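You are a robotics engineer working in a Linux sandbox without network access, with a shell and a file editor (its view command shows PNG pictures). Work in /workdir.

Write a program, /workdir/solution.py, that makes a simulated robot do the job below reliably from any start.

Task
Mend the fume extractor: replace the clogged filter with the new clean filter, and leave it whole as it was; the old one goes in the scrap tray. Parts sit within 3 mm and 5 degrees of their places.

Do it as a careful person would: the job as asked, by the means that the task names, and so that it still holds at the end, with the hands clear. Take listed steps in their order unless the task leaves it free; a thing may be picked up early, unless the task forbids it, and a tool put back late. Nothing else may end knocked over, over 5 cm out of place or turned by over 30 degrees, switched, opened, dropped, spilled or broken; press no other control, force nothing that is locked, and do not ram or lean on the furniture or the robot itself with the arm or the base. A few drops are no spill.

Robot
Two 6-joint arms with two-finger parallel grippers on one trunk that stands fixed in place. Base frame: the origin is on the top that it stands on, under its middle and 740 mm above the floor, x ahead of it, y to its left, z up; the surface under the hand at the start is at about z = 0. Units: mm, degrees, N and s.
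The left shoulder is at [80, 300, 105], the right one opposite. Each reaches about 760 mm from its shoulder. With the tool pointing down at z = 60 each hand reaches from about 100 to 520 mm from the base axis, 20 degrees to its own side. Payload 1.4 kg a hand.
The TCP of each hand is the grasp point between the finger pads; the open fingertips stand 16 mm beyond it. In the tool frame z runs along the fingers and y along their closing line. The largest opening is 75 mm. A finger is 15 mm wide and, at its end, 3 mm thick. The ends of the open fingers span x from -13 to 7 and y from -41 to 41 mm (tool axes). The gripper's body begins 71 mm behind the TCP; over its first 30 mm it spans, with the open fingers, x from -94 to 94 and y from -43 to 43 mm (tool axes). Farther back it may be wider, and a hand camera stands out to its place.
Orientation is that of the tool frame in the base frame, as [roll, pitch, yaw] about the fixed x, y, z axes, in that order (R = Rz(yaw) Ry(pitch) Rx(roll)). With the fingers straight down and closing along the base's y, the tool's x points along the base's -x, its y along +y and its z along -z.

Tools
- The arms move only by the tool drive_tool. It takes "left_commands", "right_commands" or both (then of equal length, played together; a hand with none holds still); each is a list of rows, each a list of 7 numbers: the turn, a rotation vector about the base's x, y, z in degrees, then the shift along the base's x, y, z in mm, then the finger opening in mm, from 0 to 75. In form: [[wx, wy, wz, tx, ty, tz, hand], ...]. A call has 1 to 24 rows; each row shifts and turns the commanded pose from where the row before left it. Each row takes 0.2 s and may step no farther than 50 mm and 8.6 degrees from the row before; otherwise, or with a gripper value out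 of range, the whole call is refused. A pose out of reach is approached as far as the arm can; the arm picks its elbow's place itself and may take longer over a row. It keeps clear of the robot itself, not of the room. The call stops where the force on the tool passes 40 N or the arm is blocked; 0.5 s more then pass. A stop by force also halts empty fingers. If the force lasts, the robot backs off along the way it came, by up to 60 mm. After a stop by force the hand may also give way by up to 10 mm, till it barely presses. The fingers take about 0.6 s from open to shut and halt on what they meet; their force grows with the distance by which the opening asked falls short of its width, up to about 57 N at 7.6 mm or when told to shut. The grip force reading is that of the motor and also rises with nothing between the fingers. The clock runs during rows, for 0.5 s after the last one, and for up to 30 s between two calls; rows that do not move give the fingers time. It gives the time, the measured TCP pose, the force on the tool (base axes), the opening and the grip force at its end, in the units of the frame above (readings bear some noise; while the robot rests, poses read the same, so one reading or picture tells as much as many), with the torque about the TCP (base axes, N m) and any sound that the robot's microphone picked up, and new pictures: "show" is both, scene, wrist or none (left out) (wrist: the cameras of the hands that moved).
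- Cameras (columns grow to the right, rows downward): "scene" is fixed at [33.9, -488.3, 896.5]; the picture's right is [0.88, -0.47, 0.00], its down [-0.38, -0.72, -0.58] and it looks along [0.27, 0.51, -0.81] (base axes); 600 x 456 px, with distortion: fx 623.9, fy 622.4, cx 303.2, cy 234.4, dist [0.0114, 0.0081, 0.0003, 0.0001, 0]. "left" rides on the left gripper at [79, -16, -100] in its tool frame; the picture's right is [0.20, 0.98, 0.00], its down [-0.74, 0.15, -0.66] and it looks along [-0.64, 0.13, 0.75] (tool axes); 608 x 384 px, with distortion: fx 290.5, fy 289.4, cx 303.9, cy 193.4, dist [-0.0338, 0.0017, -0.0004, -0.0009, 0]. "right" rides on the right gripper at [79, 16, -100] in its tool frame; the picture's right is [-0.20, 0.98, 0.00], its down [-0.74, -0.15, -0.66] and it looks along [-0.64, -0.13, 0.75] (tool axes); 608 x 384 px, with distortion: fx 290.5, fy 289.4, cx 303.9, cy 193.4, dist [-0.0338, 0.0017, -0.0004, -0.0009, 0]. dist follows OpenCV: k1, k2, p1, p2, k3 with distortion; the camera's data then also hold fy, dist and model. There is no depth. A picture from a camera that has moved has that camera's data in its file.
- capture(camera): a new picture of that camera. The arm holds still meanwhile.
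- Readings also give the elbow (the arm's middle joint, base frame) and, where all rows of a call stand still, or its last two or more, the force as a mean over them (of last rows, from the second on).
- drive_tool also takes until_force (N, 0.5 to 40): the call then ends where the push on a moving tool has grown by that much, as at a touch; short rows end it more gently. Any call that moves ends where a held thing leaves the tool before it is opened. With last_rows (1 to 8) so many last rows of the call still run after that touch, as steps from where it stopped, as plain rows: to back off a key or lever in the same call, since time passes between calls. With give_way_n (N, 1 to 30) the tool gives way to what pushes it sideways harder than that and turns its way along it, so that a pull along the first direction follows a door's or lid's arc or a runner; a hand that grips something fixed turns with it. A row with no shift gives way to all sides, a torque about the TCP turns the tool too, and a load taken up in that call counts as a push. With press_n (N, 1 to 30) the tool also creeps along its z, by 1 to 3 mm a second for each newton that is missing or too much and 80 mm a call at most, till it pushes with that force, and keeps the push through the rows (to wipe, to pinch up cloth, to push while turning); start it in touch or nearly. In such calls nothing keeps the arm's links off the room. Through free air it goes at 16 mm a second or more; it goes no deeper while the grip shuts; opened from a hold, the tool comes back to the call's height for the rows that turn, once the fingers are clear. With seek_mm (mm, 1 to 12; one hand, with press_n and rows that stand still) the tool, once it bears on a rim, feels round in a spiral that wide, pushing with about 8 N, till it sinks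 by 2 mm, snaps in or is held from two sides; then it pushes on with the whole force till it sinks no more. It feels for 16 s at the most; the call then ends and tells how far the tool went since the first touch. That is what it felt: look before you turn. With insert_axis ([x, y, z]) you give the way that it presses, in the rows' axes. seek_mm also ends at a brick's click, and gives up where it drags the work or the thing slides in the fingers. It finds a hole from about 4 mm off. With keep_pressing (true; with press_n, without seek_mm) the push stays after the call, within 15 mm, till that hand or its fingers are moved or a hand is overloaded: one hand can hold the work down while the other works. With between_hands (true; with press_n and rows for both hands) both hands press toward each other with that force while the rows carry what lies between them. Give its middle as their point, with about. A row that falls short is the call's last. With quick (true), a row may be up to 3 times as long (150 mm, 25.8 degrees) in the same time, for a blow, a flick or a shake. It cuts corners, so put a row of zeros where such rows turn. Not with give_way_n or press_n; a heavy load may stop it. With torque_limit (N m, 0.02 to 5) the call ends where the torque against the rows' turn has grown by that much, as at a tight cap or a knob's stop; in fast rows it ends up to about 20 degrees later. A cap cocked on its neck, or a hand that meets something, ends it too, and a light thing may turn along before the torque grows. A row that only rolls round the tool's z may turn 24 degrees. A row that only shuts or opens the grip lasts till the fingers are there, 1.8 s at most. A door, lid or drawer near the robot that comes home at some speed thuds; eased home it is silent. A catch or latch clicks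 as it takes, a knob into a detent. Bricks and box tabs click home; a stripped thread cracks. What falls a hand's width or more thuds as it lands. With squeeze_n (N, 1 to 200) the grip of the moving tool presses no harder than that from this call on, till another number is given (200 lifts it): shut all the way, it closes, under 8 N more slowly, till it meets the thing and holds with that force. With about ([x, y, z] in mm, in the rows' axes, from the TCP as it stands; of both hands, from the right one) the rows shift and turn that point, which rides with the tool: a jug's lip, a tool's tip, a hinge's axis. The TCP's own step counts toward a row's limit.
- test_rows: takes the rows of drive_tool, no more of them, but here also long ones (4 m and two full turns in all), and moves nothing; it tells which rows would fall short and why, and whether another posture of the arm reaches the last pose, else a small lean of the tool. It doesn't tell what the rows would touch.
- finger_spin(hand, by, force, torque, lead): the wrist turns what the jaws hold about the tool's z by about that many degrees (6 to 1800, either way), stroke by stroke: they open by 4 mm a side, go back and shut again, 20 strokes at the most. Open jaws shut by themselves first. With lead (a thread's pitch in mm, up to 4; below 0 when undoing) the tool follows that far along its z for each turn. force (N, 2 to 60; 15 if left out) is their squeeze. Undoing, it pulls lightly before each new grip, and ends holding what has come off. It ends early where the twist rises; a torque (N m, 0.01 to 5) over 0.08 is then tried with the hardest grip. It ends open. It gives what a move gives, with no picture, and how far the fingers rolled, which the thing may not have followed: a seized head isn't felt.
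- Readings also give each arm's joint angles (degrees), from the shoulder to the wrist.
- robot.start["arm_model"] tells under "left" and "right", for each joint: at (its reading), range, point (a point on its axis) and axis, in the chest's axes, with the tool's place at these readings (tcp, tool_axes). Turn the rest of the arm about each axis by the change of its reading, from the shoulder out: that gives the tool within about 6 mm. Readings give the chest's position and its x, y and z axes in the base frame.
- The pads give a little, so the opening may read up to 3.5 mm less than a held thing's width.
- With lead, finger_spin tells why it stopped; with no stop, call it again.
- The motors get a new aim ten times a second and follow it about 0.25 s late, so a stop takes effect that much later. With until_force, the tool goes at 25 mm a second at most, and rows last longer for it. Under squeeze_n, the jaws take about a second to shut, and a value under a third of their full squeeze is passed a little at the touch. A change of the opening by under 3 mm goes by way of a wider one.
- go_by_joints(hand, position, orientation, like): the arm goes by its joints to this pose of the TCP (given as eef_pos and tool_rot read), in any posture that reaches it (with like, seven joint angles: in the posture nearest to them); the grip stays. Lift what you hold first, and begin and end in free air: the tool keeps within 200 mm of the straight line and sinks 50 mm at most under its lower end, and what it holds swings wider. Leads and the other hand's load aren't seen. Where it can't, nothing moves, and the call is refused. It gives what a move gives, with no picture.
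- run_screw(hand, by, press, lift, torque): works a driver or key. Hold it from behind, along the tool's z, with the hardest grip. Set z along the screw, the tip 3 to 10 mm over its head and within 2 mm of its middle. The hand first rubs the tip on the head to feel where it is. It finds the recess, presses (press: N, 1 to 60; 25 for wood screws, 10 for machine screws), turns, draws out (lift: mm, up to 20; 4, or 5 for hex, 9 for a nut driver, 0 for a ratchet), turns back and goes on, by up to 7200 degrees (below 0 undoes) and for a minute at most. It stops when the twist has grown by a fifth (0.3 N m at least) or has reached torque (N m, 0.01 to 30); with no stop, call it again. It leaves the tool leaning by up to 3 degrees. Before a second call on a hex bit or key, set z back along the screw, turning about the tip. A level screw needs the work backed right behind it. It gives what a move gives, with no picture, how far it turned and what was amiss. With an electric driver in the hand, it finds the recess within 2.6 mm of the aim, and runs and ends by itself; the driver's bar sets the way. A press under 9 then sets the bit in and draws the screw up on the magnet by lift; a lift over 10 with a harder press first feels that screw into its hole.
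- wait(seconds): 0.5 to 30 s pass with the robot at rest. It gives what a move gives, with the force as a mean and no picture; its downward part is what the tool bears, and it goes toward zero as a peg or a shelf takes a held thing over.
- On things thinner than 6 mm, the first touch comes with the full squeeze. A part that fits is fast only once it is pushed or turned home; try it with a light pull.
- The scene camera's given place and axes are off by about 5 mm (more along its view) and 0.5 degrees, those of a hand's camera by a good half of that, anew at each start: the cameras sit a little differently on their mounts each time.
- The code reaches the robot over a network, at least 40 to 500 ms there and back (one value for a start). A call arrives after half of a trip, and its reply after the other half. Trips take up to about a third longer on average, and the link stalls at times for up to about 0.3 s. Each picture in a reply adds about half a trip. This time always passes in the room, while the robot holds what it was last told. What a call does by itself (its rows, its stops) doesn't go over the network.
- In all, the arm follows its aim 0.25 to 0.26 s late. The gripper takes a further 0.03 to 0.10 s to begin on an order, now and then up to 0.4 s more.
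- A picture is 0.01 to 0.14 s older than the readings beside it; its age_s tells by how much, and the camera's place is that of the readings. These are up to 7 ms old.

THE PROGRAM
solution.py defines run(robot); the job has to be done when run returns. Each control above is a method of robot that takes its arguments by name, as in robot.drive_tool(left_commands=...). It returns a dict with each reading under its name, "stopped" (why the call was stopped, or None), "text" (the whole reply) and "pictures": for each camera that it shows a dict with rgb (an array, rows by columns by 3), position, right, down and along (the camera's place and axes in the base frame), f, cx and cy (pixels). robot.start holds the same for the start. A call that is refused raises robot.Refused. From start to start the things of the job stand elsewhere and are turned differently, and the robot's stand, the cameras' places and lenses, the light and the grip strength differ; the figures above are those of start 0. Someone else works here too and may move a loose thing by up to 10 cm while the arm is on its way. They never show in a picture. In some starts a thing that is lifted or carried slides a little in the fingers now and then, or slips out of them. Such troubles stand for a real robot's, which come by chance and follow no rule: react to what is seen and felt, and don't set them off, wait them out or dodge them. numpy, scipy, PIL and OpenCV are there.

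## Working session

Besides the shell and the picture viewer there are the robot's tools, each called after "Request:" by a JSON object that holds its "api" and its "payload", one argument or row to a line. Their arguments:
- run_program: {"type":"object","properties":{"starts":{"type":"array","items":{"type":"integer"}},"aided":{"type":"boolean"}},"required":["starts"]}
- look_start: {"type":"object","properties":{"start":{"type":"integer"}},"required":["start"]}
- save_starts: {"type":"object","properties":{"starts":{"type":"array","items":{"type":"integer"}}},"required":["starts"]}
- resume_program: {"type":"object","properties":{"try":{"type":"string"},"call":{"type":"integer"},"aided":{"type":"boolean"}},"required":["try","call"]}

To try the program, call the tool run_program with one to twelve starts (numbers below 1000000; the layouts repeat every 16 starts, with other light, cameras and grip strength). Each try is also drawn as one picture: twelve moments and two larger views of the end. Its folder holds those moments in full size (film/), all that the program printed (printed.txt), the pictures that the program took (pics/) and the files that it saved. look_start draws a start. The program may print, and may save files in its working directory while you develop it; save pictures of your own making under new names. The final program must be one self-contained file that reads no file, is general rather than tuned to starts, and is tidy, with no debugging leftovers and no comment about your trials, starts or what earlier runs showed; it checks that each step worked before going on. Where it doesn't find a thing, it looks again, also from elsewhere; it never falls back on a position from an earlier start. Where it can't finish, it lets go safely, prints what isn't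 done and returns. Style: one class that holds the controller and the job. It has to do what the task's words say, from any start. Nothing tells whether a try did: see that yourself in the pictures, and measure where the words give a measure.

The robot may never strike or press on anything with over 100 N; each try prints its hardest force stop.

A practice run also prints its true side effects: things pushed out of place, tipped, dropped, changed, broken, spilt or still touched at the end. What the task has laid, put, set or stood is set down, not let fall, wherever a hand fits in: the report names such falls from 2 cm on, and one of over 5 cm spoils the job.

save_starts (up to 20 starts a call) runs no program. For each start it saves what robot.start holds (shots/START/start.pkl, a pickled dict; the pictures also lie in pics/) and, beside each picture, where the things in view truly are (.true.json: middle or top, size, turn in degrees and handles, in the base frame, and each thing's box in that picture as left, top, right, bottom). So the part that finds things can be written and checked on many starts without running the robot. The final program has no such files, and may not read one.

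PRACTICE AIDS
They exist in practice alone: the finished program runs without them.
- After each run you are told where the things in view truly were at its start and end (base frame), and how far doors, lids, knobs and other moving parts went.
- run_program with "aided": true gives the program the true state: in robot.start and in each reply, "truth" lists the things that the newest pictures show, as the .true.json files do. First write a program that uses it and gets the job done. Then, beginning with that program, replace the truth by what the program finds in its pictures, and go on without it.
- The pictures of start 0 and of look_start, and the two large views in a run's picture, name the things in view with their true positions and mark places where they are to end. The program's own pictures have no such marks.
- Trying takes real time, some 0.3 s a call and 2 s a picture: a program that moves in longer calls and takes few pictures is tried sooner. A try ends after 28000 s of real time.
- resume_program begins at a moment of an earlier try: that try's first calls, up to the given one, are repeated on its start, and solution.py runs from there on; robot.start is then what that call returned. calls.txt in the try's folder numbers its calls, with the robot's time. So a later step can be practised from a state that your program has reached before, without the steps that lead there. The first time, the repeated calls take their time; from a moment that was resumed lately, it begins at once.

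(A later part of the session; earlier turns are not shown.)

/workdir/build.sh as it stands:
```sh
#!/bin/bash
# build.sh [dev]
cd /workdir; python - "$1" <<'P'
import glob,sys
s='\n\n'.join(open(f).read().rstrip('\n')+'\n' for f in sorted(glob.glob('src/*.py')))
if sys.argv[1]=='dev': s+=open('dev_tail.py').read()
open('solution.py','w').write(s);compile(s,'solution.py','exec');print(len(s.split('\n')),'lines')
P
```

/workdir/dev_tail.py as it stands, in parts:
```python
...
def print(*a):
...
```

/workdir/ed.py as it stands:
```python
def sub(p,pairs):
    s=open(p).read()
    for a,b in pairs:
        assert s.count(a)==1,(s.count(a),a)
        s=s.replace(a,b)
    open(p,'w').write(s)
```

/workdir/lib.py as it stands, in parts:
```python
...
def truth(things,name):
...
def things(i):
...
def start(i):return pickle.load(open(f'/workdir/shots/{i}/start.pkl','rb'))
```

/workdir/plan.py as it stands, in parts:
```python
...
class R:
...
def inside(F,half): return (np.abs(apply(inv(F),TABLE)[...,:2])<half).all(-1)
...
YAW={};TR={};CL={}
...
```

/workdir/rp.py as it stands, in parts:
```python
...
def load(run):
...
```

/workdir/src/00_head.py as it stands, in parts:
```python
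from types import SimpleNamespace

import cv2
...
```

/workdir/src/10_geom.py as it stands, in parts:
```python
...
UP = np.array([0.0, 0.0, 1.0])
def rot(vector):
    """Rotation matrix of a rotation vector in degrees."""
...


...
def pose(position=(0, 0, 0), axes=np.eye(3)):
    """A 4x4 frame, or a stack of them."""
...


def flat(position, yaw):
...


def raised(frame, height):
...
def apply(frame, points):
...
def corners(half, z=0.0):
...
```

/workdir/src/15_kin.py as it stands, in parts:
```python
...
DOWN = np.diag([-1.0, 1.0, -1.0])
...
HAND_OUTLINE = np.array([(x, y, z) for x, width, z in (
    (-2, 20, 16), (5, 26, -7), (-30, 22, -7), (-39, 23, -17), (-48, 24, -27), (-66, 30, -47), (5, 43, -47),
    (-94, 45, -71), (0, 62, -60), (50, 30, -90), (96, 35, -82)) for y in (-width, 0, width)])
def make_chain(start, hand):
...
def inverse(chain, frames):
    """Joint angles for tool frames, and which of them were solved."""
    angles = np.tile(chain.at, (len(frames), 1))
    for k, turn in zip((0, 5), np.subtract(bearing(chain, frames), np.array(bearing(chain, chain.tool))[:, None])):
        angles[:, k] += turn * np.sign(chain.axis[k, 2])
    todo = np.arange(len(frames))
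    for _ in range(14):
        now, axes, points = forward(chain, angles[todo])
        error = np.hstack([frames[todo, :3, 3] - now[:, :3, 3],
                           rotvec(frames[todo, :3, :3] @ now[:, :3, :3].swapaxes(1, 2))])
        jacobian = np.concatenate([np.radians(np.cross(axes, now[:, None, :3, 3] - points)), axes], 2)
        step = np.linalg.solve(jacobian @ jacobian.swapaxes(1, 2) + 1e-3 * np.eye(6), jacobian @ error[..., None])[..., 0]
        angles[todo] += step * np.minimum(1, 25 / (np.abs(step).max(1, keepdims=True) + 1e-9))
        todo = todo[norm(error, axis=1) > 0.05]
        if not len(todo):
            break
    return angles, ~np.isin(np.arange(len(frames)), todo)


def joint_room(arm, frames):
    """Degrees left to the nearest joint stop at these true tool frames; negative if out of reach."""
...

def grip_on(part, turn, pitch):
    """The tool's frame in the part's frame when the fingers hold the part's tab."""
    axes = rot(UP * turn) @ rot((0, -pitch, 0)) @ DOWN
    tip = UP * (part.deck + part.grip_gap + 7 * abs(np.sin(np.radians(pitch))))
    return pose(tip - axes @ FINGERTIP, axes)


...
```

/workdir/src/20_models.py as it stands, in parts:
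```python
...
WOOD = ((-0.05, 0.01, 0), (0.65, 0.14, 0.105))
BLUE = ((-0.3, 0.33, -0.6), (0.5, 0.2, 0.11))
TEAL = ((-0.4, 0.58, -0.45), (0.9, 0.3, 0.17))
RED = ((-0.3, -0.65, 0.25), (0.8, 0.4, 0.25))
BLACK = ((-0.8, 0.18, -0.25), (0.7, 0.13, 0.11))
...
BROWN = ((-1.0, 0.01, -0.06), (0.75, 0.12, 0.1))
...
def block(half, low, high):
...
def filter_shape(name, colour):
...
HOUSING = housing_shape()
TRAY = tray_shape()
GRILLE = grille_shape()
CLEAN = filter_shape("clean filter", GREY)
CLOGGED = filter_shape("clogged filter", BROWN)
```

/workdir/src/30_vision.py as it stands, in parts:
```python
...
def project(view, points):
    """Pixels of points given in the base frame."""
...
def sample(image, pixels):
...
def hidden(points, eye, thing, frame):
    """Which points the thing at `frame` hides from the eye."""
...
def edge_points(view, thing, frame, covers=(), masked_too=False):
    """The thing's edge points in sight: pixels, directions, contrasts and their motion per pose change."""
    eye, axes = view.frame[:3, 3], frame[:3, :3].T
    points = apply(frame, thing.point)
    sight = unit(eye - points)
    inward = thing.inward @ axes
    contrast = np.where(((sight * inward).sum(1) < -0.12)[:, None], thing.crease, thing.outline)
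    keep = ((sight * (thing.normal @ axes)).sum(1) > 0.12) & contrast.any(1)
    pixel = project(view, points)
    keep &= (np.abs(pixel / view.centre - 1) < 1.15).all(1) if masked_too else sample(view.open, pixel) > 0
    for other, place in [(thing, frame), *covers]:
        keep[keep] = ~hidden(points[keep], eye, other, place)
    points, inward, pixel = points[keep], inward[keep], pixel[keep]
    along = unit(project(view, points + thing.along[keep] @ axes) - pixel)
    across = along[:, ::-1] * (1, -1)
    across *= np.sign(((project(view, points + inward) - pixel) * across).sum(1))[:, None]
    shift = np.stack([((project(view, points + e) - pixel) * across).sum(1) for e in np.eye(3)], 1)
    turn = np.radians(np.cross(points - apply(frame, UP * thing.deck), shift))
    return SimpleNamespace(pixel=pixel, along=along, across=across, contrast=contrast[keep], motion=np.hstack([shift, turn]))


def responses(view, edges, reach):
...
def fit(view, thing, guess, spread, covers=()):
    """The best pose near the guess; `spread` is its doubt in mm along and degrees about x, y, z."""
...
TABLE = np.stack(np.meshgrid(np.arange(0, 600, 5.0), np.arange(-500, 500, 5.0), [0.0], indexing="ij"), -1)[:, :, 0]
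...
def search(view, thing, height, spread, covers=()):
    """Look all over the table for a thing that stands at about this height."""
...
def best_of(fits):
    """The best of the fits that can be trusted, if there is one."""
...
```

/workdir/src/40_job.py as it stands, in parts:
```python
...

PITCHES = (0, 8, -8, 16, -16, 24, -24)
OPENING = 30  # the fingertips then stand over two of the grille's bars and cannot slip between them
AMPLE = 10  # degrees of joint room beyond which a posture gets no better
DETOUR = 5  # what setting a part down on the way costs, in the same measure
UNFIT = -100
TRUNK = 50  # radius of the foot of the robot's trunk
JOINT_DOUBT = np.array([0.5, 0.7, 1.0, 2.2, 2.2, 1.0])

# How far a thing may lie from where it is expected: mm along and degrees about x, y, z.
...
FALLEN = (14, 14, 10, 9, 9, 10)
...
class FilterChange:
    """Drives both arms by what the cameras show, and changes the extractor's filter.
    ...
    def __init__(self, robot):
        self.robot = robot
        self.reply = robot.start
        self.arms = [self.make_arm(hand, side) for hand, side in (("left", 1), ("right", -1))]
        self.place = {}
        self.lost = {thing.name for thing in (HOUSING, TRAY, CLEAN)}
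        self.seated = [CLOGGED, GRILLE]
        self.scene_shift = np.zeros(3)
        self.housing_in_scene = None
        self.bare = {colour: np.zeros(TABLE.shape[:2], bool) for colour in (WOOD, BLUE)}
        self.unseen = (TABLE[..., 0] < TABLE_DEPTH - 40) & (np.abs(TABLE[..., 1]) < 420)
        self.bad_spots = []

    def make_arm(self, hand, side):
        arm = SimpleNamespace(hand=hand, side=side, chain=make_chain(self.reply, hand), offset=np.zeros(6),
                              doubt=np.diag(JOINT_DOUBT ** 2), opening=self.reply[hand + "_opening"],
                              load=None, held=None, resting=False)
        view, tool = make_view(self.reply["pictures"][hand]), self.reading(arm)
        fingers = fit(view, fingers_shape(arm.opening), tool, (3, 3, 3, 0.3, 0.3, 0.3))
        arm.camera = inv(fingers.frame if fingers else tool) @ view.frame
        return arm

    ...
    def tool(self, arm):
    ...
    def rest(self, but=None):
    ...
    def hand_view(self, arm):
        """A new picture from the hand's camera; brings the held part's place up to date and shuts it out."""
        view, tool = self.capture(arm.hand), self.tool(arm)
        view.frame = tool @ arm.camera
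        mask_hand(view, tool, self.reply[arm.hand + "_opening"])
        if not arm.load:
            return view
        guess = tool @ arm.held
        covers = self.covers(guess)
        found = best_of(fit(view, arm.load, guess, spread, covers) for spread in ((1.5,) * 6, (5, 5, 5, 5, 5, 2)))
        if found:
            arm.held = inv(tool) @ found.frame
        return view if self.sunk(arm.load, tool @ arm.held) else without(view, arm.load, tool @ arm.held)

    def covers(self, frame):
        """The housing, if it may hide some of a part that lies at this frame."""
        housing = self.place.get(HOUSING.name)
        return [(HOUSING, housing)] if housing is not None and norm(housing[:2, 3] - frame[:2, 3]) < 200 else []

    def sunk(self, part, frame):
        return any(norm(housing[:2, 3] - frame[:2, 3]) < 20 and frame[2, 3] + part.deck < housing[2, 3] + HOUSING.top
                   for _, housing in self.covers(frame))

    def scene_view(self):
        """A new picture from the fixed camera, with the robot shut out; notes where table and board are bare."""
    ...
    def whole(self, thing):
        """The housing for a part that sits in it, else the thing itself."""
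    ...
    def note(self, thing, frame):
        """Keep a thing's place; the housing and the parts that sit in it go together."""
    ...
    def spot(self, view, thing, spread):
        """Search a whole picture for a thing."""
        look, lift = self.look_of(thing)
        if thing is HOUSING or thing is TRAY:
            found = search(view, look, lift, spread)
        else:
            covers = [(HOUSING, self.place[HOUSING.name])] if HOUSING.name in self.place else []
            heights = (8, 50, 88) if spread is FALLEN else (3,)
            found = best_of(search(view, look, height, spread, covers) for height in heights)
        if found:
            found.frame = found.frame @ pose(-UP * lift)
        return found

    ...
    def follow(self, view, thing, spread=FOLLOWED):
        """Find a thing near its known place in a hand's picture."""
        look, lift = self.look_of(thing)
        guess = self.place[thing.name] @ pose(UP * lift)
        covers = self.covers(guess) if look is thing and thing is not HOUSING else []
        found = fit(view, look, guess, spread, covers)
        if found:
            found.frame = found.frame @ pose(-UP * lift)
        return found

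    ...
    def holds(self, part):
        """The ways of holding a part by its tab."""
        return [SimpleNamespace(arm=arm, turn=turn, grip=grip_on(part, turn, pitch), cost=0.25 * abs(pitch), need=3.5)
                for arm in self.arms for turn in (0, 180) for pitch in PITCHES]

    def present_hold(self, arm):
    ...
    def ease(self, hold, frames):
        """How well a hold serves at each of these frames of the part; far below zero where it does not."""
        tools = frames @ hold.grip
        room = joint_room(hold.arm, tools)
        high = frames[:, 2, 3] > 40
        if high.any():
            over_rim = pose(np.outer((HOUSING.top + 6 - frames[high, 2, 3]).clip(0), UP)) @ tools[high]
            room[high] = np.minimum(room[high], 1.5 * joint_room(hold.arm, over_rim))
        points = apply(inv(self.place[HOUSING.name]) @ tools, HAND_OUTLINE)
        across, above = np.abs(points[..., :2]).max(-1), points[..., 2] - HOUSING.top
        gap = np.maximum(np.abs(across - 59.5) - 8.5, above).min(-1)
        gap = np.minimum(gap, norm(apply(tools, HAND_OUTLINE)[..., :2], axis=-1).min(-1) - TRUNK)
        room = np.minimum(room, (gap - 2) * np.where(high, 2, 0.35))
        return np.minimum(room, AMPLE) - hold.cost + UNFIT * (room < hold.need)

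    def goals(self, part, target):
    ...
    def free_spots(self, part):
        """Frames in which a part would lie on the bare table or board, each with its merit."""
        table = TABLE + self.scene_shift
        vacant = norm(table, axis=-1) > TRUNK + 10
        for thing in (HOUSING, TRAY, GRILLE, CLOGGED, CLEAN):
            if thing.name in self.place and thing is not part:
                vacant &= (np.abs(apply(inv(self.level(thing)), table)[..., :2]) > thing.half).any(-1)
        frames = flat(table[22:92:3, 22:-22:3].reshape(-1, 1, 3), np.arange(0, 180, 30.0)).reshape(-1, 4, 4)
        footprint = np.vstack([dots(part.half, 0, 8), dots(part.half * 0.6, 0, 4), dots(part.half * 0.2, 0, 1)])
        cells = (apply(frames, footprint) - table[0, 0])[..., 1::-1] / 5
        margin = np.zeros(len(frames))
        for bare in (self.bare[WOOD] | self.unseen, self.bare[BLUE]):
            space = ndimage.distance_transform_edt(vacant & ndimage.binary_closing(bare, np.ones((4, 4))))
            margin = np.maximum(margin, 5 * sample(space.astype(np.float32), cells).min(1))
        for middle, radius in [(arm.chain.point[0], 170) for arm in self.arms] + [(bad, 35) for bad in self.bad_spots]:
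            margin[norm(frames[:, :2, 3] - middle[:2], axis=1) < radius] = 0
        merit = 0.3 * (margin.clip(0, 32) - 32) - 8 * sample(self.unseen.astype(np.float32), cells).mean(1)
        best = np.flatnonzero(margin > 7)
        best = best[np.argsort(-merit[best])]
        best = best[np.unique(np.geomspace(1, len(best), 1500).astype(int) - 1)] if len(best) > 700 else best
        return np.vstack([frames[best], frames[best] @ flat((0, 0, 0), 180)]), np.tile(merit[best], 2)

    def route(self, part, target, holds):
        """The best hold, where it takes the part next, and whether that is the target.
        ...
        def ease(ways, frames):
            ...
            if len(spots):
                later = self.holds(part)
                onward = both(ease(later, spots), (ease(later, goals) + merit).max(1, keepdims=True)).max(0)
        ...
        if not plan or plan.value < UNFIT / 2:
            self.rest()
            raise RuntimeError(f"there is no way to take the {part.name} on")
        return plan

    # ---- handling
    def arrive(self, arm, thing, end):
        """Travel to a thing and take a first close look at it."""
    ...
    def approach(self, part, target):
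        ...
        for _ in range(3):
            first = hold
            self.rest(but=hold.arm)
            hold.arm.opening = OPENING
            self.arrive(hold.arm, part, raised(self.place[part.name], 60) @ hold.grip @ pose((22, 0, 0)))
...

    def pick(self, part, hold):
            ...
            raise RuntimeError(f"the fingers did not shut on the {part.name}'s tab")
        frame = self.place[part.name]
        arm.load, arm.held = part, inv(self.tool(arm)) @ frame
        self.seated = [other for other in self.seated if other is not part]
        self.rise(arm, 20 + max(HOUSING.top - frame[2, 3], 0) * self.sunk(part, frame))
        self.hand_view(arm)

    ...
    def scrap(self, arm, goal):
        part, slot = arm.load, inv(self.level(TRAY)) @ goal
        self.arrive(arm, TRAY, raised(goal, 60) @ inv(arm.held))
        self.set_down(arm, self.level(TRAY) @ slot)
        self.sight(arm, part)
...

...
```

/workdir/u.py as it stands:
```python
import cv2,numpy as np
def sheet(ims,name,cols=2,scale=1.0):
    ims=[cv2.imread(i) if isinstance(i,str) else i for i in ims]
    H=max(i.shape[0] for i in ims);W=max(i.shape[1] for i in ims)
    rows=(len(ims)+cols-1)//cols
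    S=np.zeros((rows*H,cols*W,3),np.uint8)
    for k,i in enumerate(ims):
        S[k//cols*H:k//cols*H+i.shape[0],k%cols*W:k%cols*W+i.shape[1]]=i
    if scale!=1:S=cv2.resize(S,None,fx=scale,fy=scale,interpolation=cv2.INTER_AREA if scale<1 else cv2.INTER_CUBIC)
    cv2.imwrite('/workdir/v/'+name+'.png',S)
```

```bash
cd /workdir; python - <<'E'
from lib import *
import re
P=pickle.load(open('runs/012_start0/probe.pkl','rb'))
ch=make_chain(start(0),'right');arm=SimpleNamespace(chain=ch,offset=np.zeros(6))
for z,p,h,t in P:
    m=re.search(r'fall short: row ([\d, ]+) \(row \d+: ([^;]*);',t)
    if not m: print(z,p,h,'all ok');continue
    rows=[int(x) for x in m[1].split(',')];k=24
    while k in rows:k-=1
    r=260-9*(k-1)
    if h<0 and h!=-60:continue
    F=pose((60+r,-300,z),rot(UP*h)@rot((0,-p,0))@DOWN)
    pts=apply(F,HAND_OUTLINE);rad=norm(pts[:,:2]-(60,-300),axis=1);i=rad.argmin();cam=apply(F,(79,16,-100))
    print(z,p,h,'r',r,m[2][-22:],'| room %.0f'%joint_room(arm,F[None])[0],'minrad %.0f z %.0f'%(rad[i],pts[i,2]),'cam %.0f %.0f'%(norm(cam[:2]-(60,-300)),cam[2]))
E
```

```text
28 -24 0 r 116  meet the robot's body | room 21 minrad 62 z 142 cam 86 151
28 -24 30 r 116  meet the robot's body | room 22 minrad 52 z 142 cam 81 151
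28 -24 60 r 107  meet the robot's body | room 24 minrad 58 z 142 cam 80 151
28 -24 90 r 125  meet the robot's body | room 27 minrad 68 z 83 cam 113 151
28 -24 -60 r 89  meet the robot's body | room 23 minrad 43 z 142 cam 94 151
28 -12 0 r 143  meet the robot's body | room 27 minrad 66 z 128 cam 88 142
28 -12 30 r 143  meet the robot's body | room 27 minrad 59 z 128 cam 87 142
28 -12 60 r 107  meet the robot's body | room 26 minrad 62 z 128 cam 77 142
28 -12 90 r 125  meet the robot's body | room 27 minrad 64 z 87 cam 123 142
28 -12 -60 r 107  meet the robot's body | room 26 minrad 62 z 128 cam 109 142
28 0 0 r 161  meet the robot's body | room 34 minrad 65 z 110 cam 84 128
28 0 30 r 161  meet the robot's body | room 34 minrad 63 z 110 cam 88 128
28 0 60 r 125  meet the robot's body | room 29 minrad 78 z 88 cam 94 128
28 0 90 r 134  meet the robot's body | room 28 minrad 72 z 88 cam 142 128
28 0 -60 r 125  meet the robot's body | room 29 minrad 78 z 88 cam 125 128
28 12 0 r 188  meet the robot's body | room 35 minrad 77 z 88 cam 91 109
28 12 30 r 170  meet the robot's body | room 32 minrad 62 z 88 cam 85 109
28 12 60 r 134  meet the robot's body | room 27 minrad 77 z 87 cam 105 109
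28 12 90 r 134  meet the robot's body | room 26 minrad 73 z 87 cam 153 109
28 12 -60 r 134  meet the robot's body | room 27 minrad 77 z 87 cam 136 109
28 24 0 r 206  meet the robot's body | room 28 minrad 85 z 64 cam 95 87
28 24 30 r 179  meet the robot's body | room 26 minrad 64 z 64 cam 85 87
28 24 60 r 134  meet the robot's body | room 24 minrad 69 z 83 cam 110 87
28 24 90 r 134  meet the robot's body | room 15 minrad 76 z 83 cam 163 87
28 24 -60 r 143  meet the robot's body | room 25 minrad 78 z 83 cam 146 87
60 -24 0 r 98  meet the robot's body | room 13 minrad 44 z 174 cam 68 183
60 -24 30 r 98  meet the robot's body | room 13 minrad 34 z 174 cam 63 183
60 -24 60 r 107  meet the robot's body | room 15 minrad 58 z 174 cam 80 183
60 -24 90 r 125  meet the robot's body | room 18 minrad 68 z 115 cam 113 183
60 -24 -60 r 107  meet the robot's body | room 15 minrad 58 z 174 cam 111 183
60 -12 0 r 116  meet the robot's body | room 18 minrad 39 z 160 cam 62 174
60 -12 30 r 116  meet the robot's body | room 18 minrad 33 z 160 cam 61 174
60 -12 60 r 116  meet the robot's body | room 18 minrad 68 z 160 cam 84 174
60 -12 90 r 125  meet the robot's body | room 19 minrad 64 z 119 cam 123 174
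60 -12 -60 r 107  meet the robot's body | room 17 minrad 62 z 160 cam 109 174
60 0 0 r 152  meet the robot's body | room 25 minrad 56 z 142 cam 75 160
60 0 30 r 143  meet the robot's body | room 24 minrad 46 z 142 cam 71 160
60 0 60 r 125  meet the robot's body | room 21 minrad 78 z 120 cam 94 160
60 0 90 r 125  meet the robot's body | room 19 minrad 63 z 120 cam 135 160
60 0 -60 r 125  meet the robot's body | room 21 minrad 78 z 120 cam 125 160
60 12 0 r 179  meet the robot's body | room 34 minrad 68 z 120 cam 83 141
60 12 30 r 161  meet the robot's body | room 31 minrad 54 z 120 cam 77 141
60 12 60 r 134  meet the robot's body | room 24 minrad 77 z 119 cam 105 141
60 12 90 r 134  meet the robot's body | room 18 minrad 73 z 119 cam 153 141
60 12 -60 r 125  meet the robot's body | room 22 minrad 68 z 119 cam 129 141
60 24 0 r 206  meet the robot's body | room 34 minrad 85 z 96 cam 95 119
60 24 30 r 179  meet the robot's body | room 33 minrad 64 z 96 cam 85 119
60 24 60 r 143  meet the robot's body | room 24 minrad 78 z 115 cam 115 119
60 24 90 r 134  meet the robot's body | room 14 minrad 76 z 115 cam 163 119
60 24 -60 r 134  meet the robot's body | room 23 minrad 69 z 115 cam 140 119
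95 -24 0 r 89 (1 is at the shoulder) | room 4 minrad 35 z 209 cam 60 218
95 -24 30 r 89  meet the robot's body | room 4 minrad 25 z 209 cam 54 218
95 -24 60 r 107  meet the robot's body | room 6 minrad 58 z 209 cam 80 218
95 -24 90 r 116  meet the robot's body | room 7 minrad 59 z 150 cam 105 218
95 -24 -60 r 107  meet the robot's body | room 6 minrad 58 z 209 cam 111 218
95 -12 0 r 98  meet the robot's body | room 8 minrad 21 z 195 cam 44 209
95 -12 30 r 98  meet the robot's body | room 8 minrad 16 z 195 cam 44 209
95 -12 60 r 107  meet the robot's body | room 9 minrad 62 z 195 cam 77 209
95 -12 90 r 116  meet the robot's body | room 9 minrad 55 z 154 cam 115 209
95 -12 -60 r 107  meet the robot's body | room 9 minrad 62 z 195 cam 109 209
95 0 0 r 116  meet the robot's body | room 14 minrad 20 z 177 cam 40 195
95 0 30 r 98  meet the robot's body | room 11 minrad 18 z 177 cam 34 195
95 0 60 r 116  meet the robot's body | room 12 minrad 70 z 155 cam 87 195
95 0 90 r 116  meet the robot's body | room 9 minrad 54 z 155 cam 127 195
95 0 -60 r 116  meet the robot's body | room 12 minrad 70 z 155 cam 118 195
95 12 0 r 143  meet the robot's body | room 22 minrad 32 z 155 cam 48 176
95 12 30 r 125  meet the robot's body | room 18 minrad 28 z 155 cam 48 176
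95 12 60 r 116  meet the robot's body | room 13 minrad 60 z 154 cam 93 176
95 12 90 r 116  meet the robot's body | room 7 minrad 55 z 154 cam 140 176
95 12 -60 r 116  meet the robot's body | room 13 minrad 60 z 154 cam 123 176
95 24 0 r 179  meet the robot's body | room 33 minrad 58 z 131 cam 68 154
95 24 30 r 143  meet the robot's body | room 24 minrad 37 z 131 cam 57 154
95 24 60 r 125  meet the robot's body | room 13 minrad 60 z 150 cam 105 154
95 24 90 r 116  meet the robot's body | room 3 minrad 59 z 150 cam 151 154
95 24 -60 r 116  meet the robot's body | room 11 minrad 51 z 150 cam 129 154
```

```bash
cd /workdir; grep -E "route|let go|found|grille" runs/011_start111/dev.txt | cut -c1-150; python - <<'E'
from lib import *
for i in range(16):
    T=things(i);c=truth(T,'clean filter')[:2,3];h=truth(T,'fume extractor')[:2,3]
    print(i,c,round(min(norm(c-(60,s*300)) for s in(1,-1))),h,round(min(norm(h-(60,s*300)) for s in(1,-1))),[t['yaw'] for t in T if t['name'] in('intake grille','fume extractor')])
E
```

```text
#12 t15 found extractor [362.8 -38.2  -3.1] 120/1 scrap tray [ 357.  -310.6    1.5] -95/0 clean filter [322.1 207.4   3.6] 70/0
#13 t15 route grille right pitch 0 value 2.6 goal [ 215. -120.    0.] 120 True
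#17 t28 route grille right pitch 0 value 3.3 goal [ 215. -120.    0.] 120 True
  #19 t34 grille s0.76 sc135 at [354.8 -31.5  86.2] tilt 0.4 yaw 127.4 | tip [ 4.8 -2.2 31. ]
  #21 t36 grille s0.71 sc110 at [354.3 -31.5  86.7] tilt 0.5 yaw 127.4 | tip [-1.5 -0.1 11.4]
  #23 t38 grille s0.70 sc104 at [354.3 -31.2  86.8] tilt 0.5 yaw 127.4 | tip [-0.6  0.3  1.8]
#27 t42 route grille right pitch -0 value 3.5 goal [ 200. -105.    0.] 120 True
#31 t52 let go 199.4 -103.8   0.4   0.4  -0.1 120.1
  #34 t56 grille s0.76 sc109 at [ 199.1 -103.4    0.5] tilt 0.4 yaw 120.3 | tip [-1.7  0.7 45.2]
#34 t56 route clogged filter right pitch 0 value 6.7 goal [ 356.8 -310.4    4. ] -95 True
#36 t60 route clogged filter right pitch 0 value 7.8 goal [ 356.8 -310.4    4. ] -95 True
#45 t72 route clogged filter right pitch -0 value 10.5 goal [ 356.8 -310.4    4. ] -95 True
#53 t89 route clogged filter right pitch 1 value 10.5 goal [ 345.  -310.2    4. ] -89 True
#60 t99 route clogged filter right pitch 1 value 10.5 goal [ 345.1 -310.2    4. ] -89 True
#64 t106 let go 343.2 -309.3   7.4   0.5  -0.3 -89.2
#67 t110 route clean filter left pitch -16 value 6.3 goal [354.6 -31.2  50. ] -53 True
#70 t120 route clean filter left pitch -16 value 6.3 goal [354.6 -31.2  50. ] -53 True
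#72 t124 route clean filter left pitch -16 value 8.4 goal [354.6 -31.2  50. ] -53 True
#81 t135 route clean filter left pitch -16 value 10.5 goal [354.6 -31.2  50. ] -53 True
#95 t157 let go 362.8 -37.4  48.9   0.0  -0.8 -59.2
#98 t162 route grille right pitch 0 value 9.4 goal [363.3 -37.7  86. ] 121 True
  #101 t172 grille s0.75 sc103 at [ 201.6 -101.9    0. ] tilt 0.9 yaw 120.2 | tip [24.3  1.1 66.3]
#101 t172 route grille right pitch 0 value 11.9 goal [363.3 -37.7  86. ] 121 True
  #103 t175 grille s0.76 sc100 at [ 200.8 -105.4    0. ] tilt 0.0 yaw 119.9 | tip [-1.3 -1.4 30.1]
  #105 t177 grille s0.76 sc95 at [ 200.1 -104.9   -0. ] tilt 0.3 yaw 120.0 | tip [-1.2  0.1 13.7]
  #107 t179 grille s0.78 sc95 at [ 200.2 -104.8    0.1] tilt 0.2 yaw 120.0 | tip [ 1.  -0.2  2.8]
#110 t183 route grille right pitch -0 value 10.3 goal [363.3 -37.7  86. ] 121 True
#125 t205 let go 351.2 -31.9  85.8   0.1  -0.3 127.1
  #128 t210 grille s0.72 sc95 at [350.9 -32.2  85.2] tilt 0.5 yaw 127.2 | tip [ 0.9 -0.5 46.8]
0 [452.  73.] 453 [255. -29.] 334 [-53.0, -53.0]
1 [264. 223.] 218 [342. -13.] 402 [-131.0, -131.0]
2 [267. 283.] 208 [200. -11.] 321 [-129.0, -129.0]
3 [230. 347.] 176 [271.  -9.] 359 [-84.0, -84.0]
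4 [267. 249.] 213 [319.  18.] 383 [-107.0, -107.0]
5 [370. 326.] 311 [376.  58.] 398 [-112.0, -112.0]
6 [277. 243.] 224 [ 301. -102.] 312 [-100.0, -100.0]
7 [284. 280.] 225 [293. -83.] 318 [-67.0, -67.0]
8 [258. 252.] 204 [259.  29.] 336 [-59.0, -59.0]
9 [403. 181.] 363 [249. 143.] 246 [-77.0, -77.0]
10 [269. 157.] 253 [ 282. -125.] 283 [-70.0, -70.0]
11 [221. 213.] 183 [184. -84.] 249 [-25.0, -25.0]
12 [342. 217.] 294 [ 372. -125.] 358 [-103.0, -103.0]
13 [356. 177.] 321 [277. -96.] 298 [-79.0, -79.0]
14 [284. 333.] 226 [334.  54.] 368 [-27.0, -27.0]
15 [312. 231.] 261 [361. -32.] 403 [-58.0, -58.0]
```

```bash
cd /workdir; python - <<'E'
from rp import *
L=load((11,111))
for k in (24,31,108,124,126):
    while L[k][0]!='drive_tool':k-=1
    r=L[k][2];print(k,r['right_eef_pos'],r['right_tool_rot'],r['right_opening'])
E
ls runs/011_start111; cat runs/011_start111/printed.txt
```

```text
24 [357.7, -27.8, 114.8] [179.4, -0.2, 127.4] 11.2
31 [202.6, -99.7, 28.7] [179.5, -0.2, 120.0] 11.2
108 [201.7, -98.3, 27.6] [178.7, -0.6, 119.8] 11.2
124 [355.5, -25.9, 114.3] [175.9, -0.2, 127.4] 11.5
126 [358.6, -23.8, 114.5] [175.0, -0.2, 127.3] 30.4
calls.txt
dev.txt
film
film.png
log.pkl
pics
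printed.txt
solution.py
Trying again: something lies under the clogged filter.
Trying again: something lies under the clogged filter.
Trying again: the clean filter has moved.
The filter is changed.
```

```bash
cd /workdir; rm -rf src_bak2; cp -r src src_bak2; OMP_NUM_THREADS=1 python plan.py "[0]" > plan_before.txt; python - <<'E'
from ed import sub
sub('src/15_kin.py',[
("""        step = np.linalg.solve(jacobian @ jacobian.swapaxes(1, 2) + 1e-3 * np.eye(6), jacobian @ error[..., None])[..., 0]
""","""        damped = jacobian @ jacobian.swapaxes(1, 2) + 1e-3 * np.eye(6)
        step = np.linalg.solve(damped, jacobian @ error[..., None])[..., 0]
"""),
('''def grip_on(part, turn, pitch):
    """The tool's frame in the part's frame when the fingers hold the part's tab."""
    axes = rot(UP * turn) @ rot((0, -pitch, 0)) @ DOWN
    tip = UP * (part.deck + part.grip_gap + 7 * abs(np.sin(np.radians(pitch))))
''','''def grip_on(part, turn, pitch, shift):
    """The tool's frame in the part's frame when the fingers hold the part's tab, `shift` off its middle."""
    axes = rot(UP * turn) @ rot((0, -pitch, 0)) @ DOWN
    tip = rot(UP * turn) @ (shift, 0, part.deck + part.grip_gap + 7 * abs(np.sin(np.radians(pitch))))
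'''),
])
sub('src/20_models.py',[
("RED = ((-0.3, -0.65, 0.25), (0.8, 0.4, 0.25))","RED = ((-0.6, -0.68, 0.28), (1.15, 0.4, 0.25))"),
("CLOGGED = filter_shape(\"clogged filter\", BROWN)\n","CLOGGED = filter_shape(\"clogged filter\", BROWN)\nSHOULDER = SimpleNamespace(solids=np.array([block(48, 0, 145)], float))\n"),
])
sub('src/30_vision.py',[
("""    return SimpleNamespace(pixel=pixel, along=along, across=across, contrast=contrast[keep], motion=np.hstack([shift, turn]))
""","""    return SimpleNamespace(pixel=pixel, along=along, across=across, contrast=contrast[keep],
                           motion=np.hstack([shift, turn]))
"""),
])
sub('src/40_job.py',[
("PITCHES = (0, 8, -8, 16, -16, 24, -24)\n",
 "# Grips on a tab: how far the hand leans along it, and how far off its middle the fingers stand.\nGRIPS = ((0, 0), (8, 0), (-8, 0), (16, 0), (-16, 0), (24, 0), (-24, 0), (-30, 11))\n"),
("TRUNK = 50  # radius of the foot of the robot's trunk\n","TRUNK = 50  # radius of the foot of the robot's trunk\nARM_BASE = 61  # radius of an arm's base and shoulder\n"),
("        self.bad_spots = []\n","        self.bad_spots = []\n        self.attempts = Counter()\n"),
("""opening=self.reply[hand + "_opening"],
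""","""opening=min(self.reply[hand + "_opening"], 75),
"""),
('''        guess = tool @ arm.held
        covers = self.covers(guess)
        found = best_of(fit(view, arm.load, guess, spread, covers) for spread in ((1.5,) * 6, (5, 5, 5, 5, 5, 2)))
''','''        found = best_of(fit(view, arm.load, tool @ arm.held, spread, self.covers(arm.load))
                        for spread in ((1.5,) * 6, (5, 5, 5, 5, 5, 2)))
'''),
('''    def covers(self, frame):
        """The housing, if it may hide some of a part that lies at this frame."""
        housing = self.place.get(HOUSING.name)
        return [(HOUSING, housing)] if housing is not None and norm(housing[:2, 3] - frame[:2, 3]) < 200 else []

    def sunk(self, part, frame):
        return any(norm(housing[:2, 3] - frame[:2, 3]) < 20 and frame[2, 3] + part.deck < housing[2, 3] + HOUSING.top
                   for _, housing in self.covers(frame))
''','''    def covers(self, thing):
        """What may hide some of a thing: the arms' shoulders and the housing."""
        covers = [(SHOULDER, pose(arm.chain.point[0] * (1, 1, 0))) for arm in self.arms]
        if self.whole(thing) is not HOUSING and HOUSING.name in self.place:
            covers.append((HOUSING, self.place[HOUSING.name]))
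        return covers

    def sunk(self, part, frame):
        """Whether a part at this frame lies down in the housing."""
        offset = frame[:3, 3] - self.place[HOUSING.name][:3, 3]
        return norm(offset[:2]) < 20 and offset[2] + part.deck < HOUSING.top

    def borne(self, part, frame):
        """Whether a part could lie at this frame: down on the table, or on the housing."""
        lowest = apply(frame, corners(part.half))[:, 2].min()
        return lowest < 35 or norm(frame[:2, 3] - self.place[HOUSING.name][:2, 3]) < 90
'''),
('''        if thing is HOUSING or thing is TRAY:
            found = search(view, look, lift, spread)
        else:
            covers = [(HOUSING, self.place[HOUSING.name])] if HOUSING.name in self.place else []
            heights = (8, 50, 88) if spread is FALLEN else (3,)
            found = best_of(search(view, look, height, spread, covers) for height in heights)
        if found:
''','''        covers = self.covers(thing)
        if spread is FALLEN:
            fits = [search(view, look, height, spread, covers) for height in (8, 50, 88)]
            return best_of(found for found in fits if found and self.borne(thing, found.frame))
        found = search(view, look, lift, spread, covers)
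        if found:
'''),
('''        guess = self.place[thing.name] @ pose(UP * lift)
        covers = self.covers(guess) if look is thing and thing is not HOUSING else []
        found = fit(view, look, guess, spread, covers)
''','''        found = fit(view, look, self.place[thing.name] @ pose(UP * lift), spread, self.covers(thing))
'''),
('''        """The ways of holding a part by its tab."""
        return [SimpleNamespace(arm=arm, turn=turn, grip=grip_on(part, turn, pitch), cost=0.25 * abs(pitch), need=3.5)
                for arm in self.arms for turn in (0, 180) for pitch in PITCHES]
''','''        """The ways of holding a part by its tab; one that has failed more than once costs more."""
        holds = []
        for arm, turn, (pitch, shift) in product(self.arms, (0, 180), GRIPS):
            key = (arm.hand, turn, pitch)
            holds.append(SimpleNamespace(arm=arm, turn=turn, key=key, grip=grip_on(part, turn, pitch, shift), need=3.5,
                                         cost=0.25 * abs(pitch) + 4 * max(self.attempts[key] - 1, 0)))
        return holds
'''),
('''        gap = np.minimum(gap, norm(apply(tools, HAND_OUTLINE)[..., :2], axis=-1).min(-1) - TRUNK)
''','''        for middle, radius in ((np.zeros(3), TRUNK), (hold.arm.chain.point[0], ARM_BASE)):
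            gap = np.minimum(gap, norm((apply(tools, HAND_OUTLINE) - middle)[..., :2], axis=-1).min(-1) - radius)
'''),
('''        for middle, radius in [(arm.chain.point[0], 170) for arm in self.arms] + [(bad, 35) for bad in self.bad_spots]:
            margin[norm(frames[:, :2, 3] - middle[:2], axis=1) < radius] = 0
        merit = 0.3 * (margin.clip(0, 32) - 32) - 8 * sample(self.unseen.astype(np.float32), cells).mean(1)
''','''        for bad in self.bad_spots:
            margin[norm(frames[:, :2, 3] - bad[:2], axis=1) < 35] = 0
        to_base = np.min([norm(frames[:, :2, 3] - arm.chain.point[0, :2], axis=1) for arm in self.arms], 0)
        margin[to_base < 170] = 0
        merit = 0.3 * (margin.clip(0, 32) - 32) - 8 * sample(self.unseen.astype(np.float32), cells).mean(1)
        merit += 0.08 * (to_base - 250).clip(None, 0)  # a part that gets pushed up to an arm is out of its reach
'''),
('''            self.rest()
            raise RuntimeError(f"there is no way''','''            self.rest()
            if not holds[0].arm.load:
                self.lost.add(self.whole(part).name)
            raise RuntimeError(f"there is no way'''),
('''            first = hold
''','''            first = hold
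            self.attempts[hold.key] += 1
'''),
('''        frame = self.place[part.name]
        arm.load, arm.held = part, inv(self.tool(arm)) @ frame
''','''        frame = self.place[part.name]
        self.attempts.clear()
        arm.load, arm.held = part, inv(self.tool(arm)) @ frame
'''),
('''        self.arrive(arm, TRAY, raised(goal, 60) @ inv(arm.held))
''','''        self.arrive(arm, TRAY, raised(goal, 75) @ inv(arm.held) @ pose((15, 0, 0)))
'''),
])
sub('src/00_head.py',[("from types import SimpleNamespace\n","from collections import Counter\nfrom itertools import product\nfrom types import SimpleNamespace\n")])
E
OMP_NUM_THREADS=1 python plan.py "[0]" > plan_after.txt; paste -d'\n' plan_before.txt plan_after.txt
```

```text
0/0 griR0[2](155,135) cloR0[10] cleL-8[8] griR0[10]
0/0 griR0[-3](155,135) cloR0[10] cleL-8[8] griR0[10]
1/0 griR-8[2](170,-75) cloR-8[8] cleL0[1](110,90) cleR-8[8] griR-8[8]
1/0 griR-8[2](170,-75) cloR-8[8] cleL0[0](125,60) cleR-8[7] griR-8[8]
2/0 griL0[5](350,105) cloR0[10] cleL0[10] griL0[10]
2/0 griL0[5](350,105) cloR0[10] cleL0[10] griL0[10]
3/0 griR0[3](200,150) cloR-8[8] cleL-8[8] griR0[9]
3/0 griL-8[2](275,165) cloR-8[8] cleL-8[8] griL-8[8]
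4/0 griR-8[2](155,-75) cloR-8[7] cleL-8[8] griR-8[8]
4/0 griR-8[2](155,-75) cloR-8[7] cleL-8[8] griR-8[8]
5/0 griL0[3](215,105) cloR-24[4] cleL8[8] griL0[9]
5/0 griL0[3](215,105) cloR-24[4] cleL8[8] griL0[9]
6/0 griR0[5](125,-90) cloR0[10] cleL0[5](290,75) cleR0[10] griR0[10]
6/0 griR0[5](305,75) cloR0[10] cleL0[4](155,60) cleR0[10] griR0[10]
7/0 griR0[5](230,75) cloR0[10] cleL-16[6] griR0[10]
7/0 griR0[5](230,75) cloR0[10] cleL-16[6] griR0[10]
8/0 griR-8[1](125,-105) cloR-8[8] cleL-8[8] griR-8[8]
8/0 griR-8[-2](125,-105) cloR-8[8] cleL0[8] griR-8[8]
9/0 griL0[-1](155,0) cloL0[9] cleL0[9] griL0[10]
9/0 griL0[-1](155,0) cloL0[9] cleL0[9] griL0[10]
10/0 griR0[1](110,90) cloR0[10] cleR-16[6] griR0[10]
10/0 griR0[0](155,0) cloR0[10] cleR-16[6] griR0[10]
11/0 griR0[4](230,-285) cloR0[10] cleL-8[7] griR0[10]
11/0 griR0[2](380,-90) cloR0[10] cleL-8[7] griR0[10]
12/0 griR0[3](200,-120) cloR-8[8] cleL0[2](230,45) cleR-8[8] griR0[9]
12/0 griR0[3](200,-90) cloR-8[8] cleL0[2](245,45) cleR-8[8] griR0[9]
13/0 griR0[1](125,75) cloR0[10] cleL-16[6] griR0[10]
13/0 griR0[-0](155,45) cloR0[10] cleL-16[6] griR0[10]
14/0 griL-8[3](185,120) cloL-8[2](155,-60) cloR0[10] cleL-8[8] griL-8[8]
14/0 griL-8[2](155,-60) cloL-24[2] cleL-8[8] griL-8[8]
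15/0 griR8[2](215,-105) cloR8[5] cleL-16[6] griR8[8]
15/0 griR8[2](200,-90) cloR8[5] cleL-16[6] griR8[8]
```

```bash
cd /workdir; python - <<'E'
from ed import sub
sub('src/40_job.py',[
("        found = search(view, look, lift, spread, covers)\n","        found = search(view, look, lift if thing is HOUSING or thing is TRAY else 3, spread, covers)\n"),
])
E
cat > plan2.py <<'E'
"""after a shove of the parked grille / the clean filter: is there still a hold?"""
from plan import *
def study2(i):
    c=FilterChange(R(i));T=things(i);c.rest=lambda but=None:None
    H=truth(T,'fume extractor')
    c.note(HOUSING,H@flat((0,0,0),YAW.get(i,0)));c.note(TRAY,TR[i]);c.note(CLEAN,CL[i]);
    v=c.scene_view();c.scene_view=lambda:None
    b=[t for t in T if t['name']=='blue parts board'][0];B=flat([*b['centre'][:2],0],b['yaw']);half=np.array(b['size'][:2])/2
    px=project(v,TABLE);vis=(np.abs(px/v.centre-1)<.98).all(-1)&(TABLE[...,0]<480)&(np.abs(TABLE[...,1])<430)
    vis&=~hidden(TABLE.reshape(-1,3),v.frame[:3,3],HOUSING,c.place[HOUSING.name]).reshape(vis.shape)
    base=(norm(TABLE[...,:2],axis=-1)<45)|((TABLE[...,0]<97)&(np.abs(np.abs(TABLE[...,1])-300)<105))
    c.bare={WOOD:vis&~inside(B,half+3)&~base,BLUE:vis&inside(B,half-4)};c.unseen[:]=False
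    p=c.route(GRILLE,None,c.holds(GRILLE));out='%d grille %s'%(i,p.goal[:2,3])
    for part,F0 in((GRILLE,p.goal),(CLEAN,CL[i])):
        occ=base|inside(c.place[HOUSING.name],72)|inside(TR[i],np.add(TRAY.half,4))|(TABLE[...,0]>500)
        n=0;bad=[]
        for d in(50,75,100):
            for a in np.radians(np.arange(0,360,20)):
                F=pose(d*np.array([np.cos(a),np.sin(a),0]))@F0
                if (inside(F,part.half)&occ).any() or F[0,3]<part.half:continue
                n+=1
                if max(c.ease(h,F[None])[0] for h in c.holds(part))<-50:bad.append('%d,%d'%tuple(F[:2,3]))
        out+=' | %s %d/%d %s'%(part.name[:5],len(bad),n,' '.join(bad))
    return out
if __name__=='__main__':
    for r in Pool(2).map(study2,range(16)):print(r)
E
OMP_NUM_THREADS=1 python plan2.py
```

```text
0 grille [155. 135.] | grill 1/26 141,61 | clean 0/21 
1 grille [170. -75.] | grill 0/21  | clean 0/54 
2 grille [350. 105.] | grill 0/34  | clean 1/54 167,283
3 grille [275. 165.] | grill 1/38 313,132 | clean 4/51 155,347 159,321 172,298 153,282
4 grille [155. -75.] | grill 1/18 61,-109 | clean 1/52 190,184
5 grille [215. 105.] | grill 0/33  | clean 0/46 
6 grille [305.  75.] | grill 0/38  | clean 0/54 
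7 grille [230.  75.] | grill 0/36  | clean 0/54 
8 grille [ 125. -105.] | grill 1/7 111,-31 | clean 1/51 158,252
9 grille [155.   0.] | grill 0/5  | clean 0/22 
10 grille [155.   0.] | grill 0/24  | clean 0/54 
11 grille [380. -90.] | grill 0/19  | clean 0/49 
12 grille [200. -90.] | grill 0/34  | clean 0/54 
13 grille [155.  45.] | grill 0/25  | clean 0/53 
14 grille [155. -60.] | grill 1/25 78,-124 | clean 0/54 
15 grille [200. -90.] | grill 1/25 246,-107 | clean 0/54 
```

```bash
cd /workdir; python - <<'E'
from ed import sub
sub('src/40_job.py',[
("UNFIT = -100\n","TIGHT, UNFIT = -25, -100  # for a posture with little room, and for one with none\n"),
("""        return np.minimum(room, AMPLE) - hold.cost + UNFIT * (room < hold.need)
""","""        return np.minimum(room, AMPLE) - hold.cost + TIGHT * (room < hold.need) + UNFIT * (room < 0.5)
"""),
])
E
OMP_NUM_THREADS=1 python plan2.py | awk '{print}' | grep -v "grill 0/.* clean 0/"; python - <<'E'
from plan import *
c=FilterChange(R(11));c.note(HOUSING,truth(things(11),'fume extractor'))
for xy,yaw in(((157,-284),0),((157,-284),45),((157,-284),90),((175,-284),0),((175,-284),90),((190,-284),90)):
    F=flat((*xy,0),yaw)[None]
    print(xy,yaw,[(h.key,round(c.ease(h,F)[0],1)) for h in c.holds(GRILLE) if c.ease(h,F)[0]>-90])
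E
```

```text
3 grille [275. 165.] | grill 0/38  | clean 1/51 153,282
(157, -284) 0 [(('right', 0, -30), np.float64(-3.6))]
(157, -284) 45 []
(157, -284) 90 []
(175, -284) 0 [(('right', 0, -24), np.float64(-29.4)), (('right', 0, -30), np.float64(2.5))]
(175, -284) 90 []
(190, -284) 90 [(('right', 0, 0), np.float64(-22.7)), (('right', 0, 8), np.float64(-25.2)), (('right', 0, -8), np.float64(-23.7)), (('right', 0, 16), np.float64(-27.1)), (('right', 0, -16), np.float64(-26.7)), (('right', 0, 24), np.float64(-28.5)), (('right', 180, 0), np.float64(-22.4)), (('right', 180, 8), np.float64(-25.3)), (('right', 180, -8), np.float64(-25.1)), (('right', 180, -16), np.float64(-27.2)), (('right', 180, -24), np.float64(-28.8)), (('right', 180, -30), np.float64(-3.3))]
```

```bash
cd /workdir; ./build.sh dev; sed -i 's/merit += 0.08 \* (to_base/merit += 0.0 * (to_base/' solution.py; grep -n "to_base - 250" solution.py
```

```text
1259 lines
917:        merit += 0.0 * (to_base - 250).clip(None, 0)  # a part that gets pushed up to an arm is out of its reach
```

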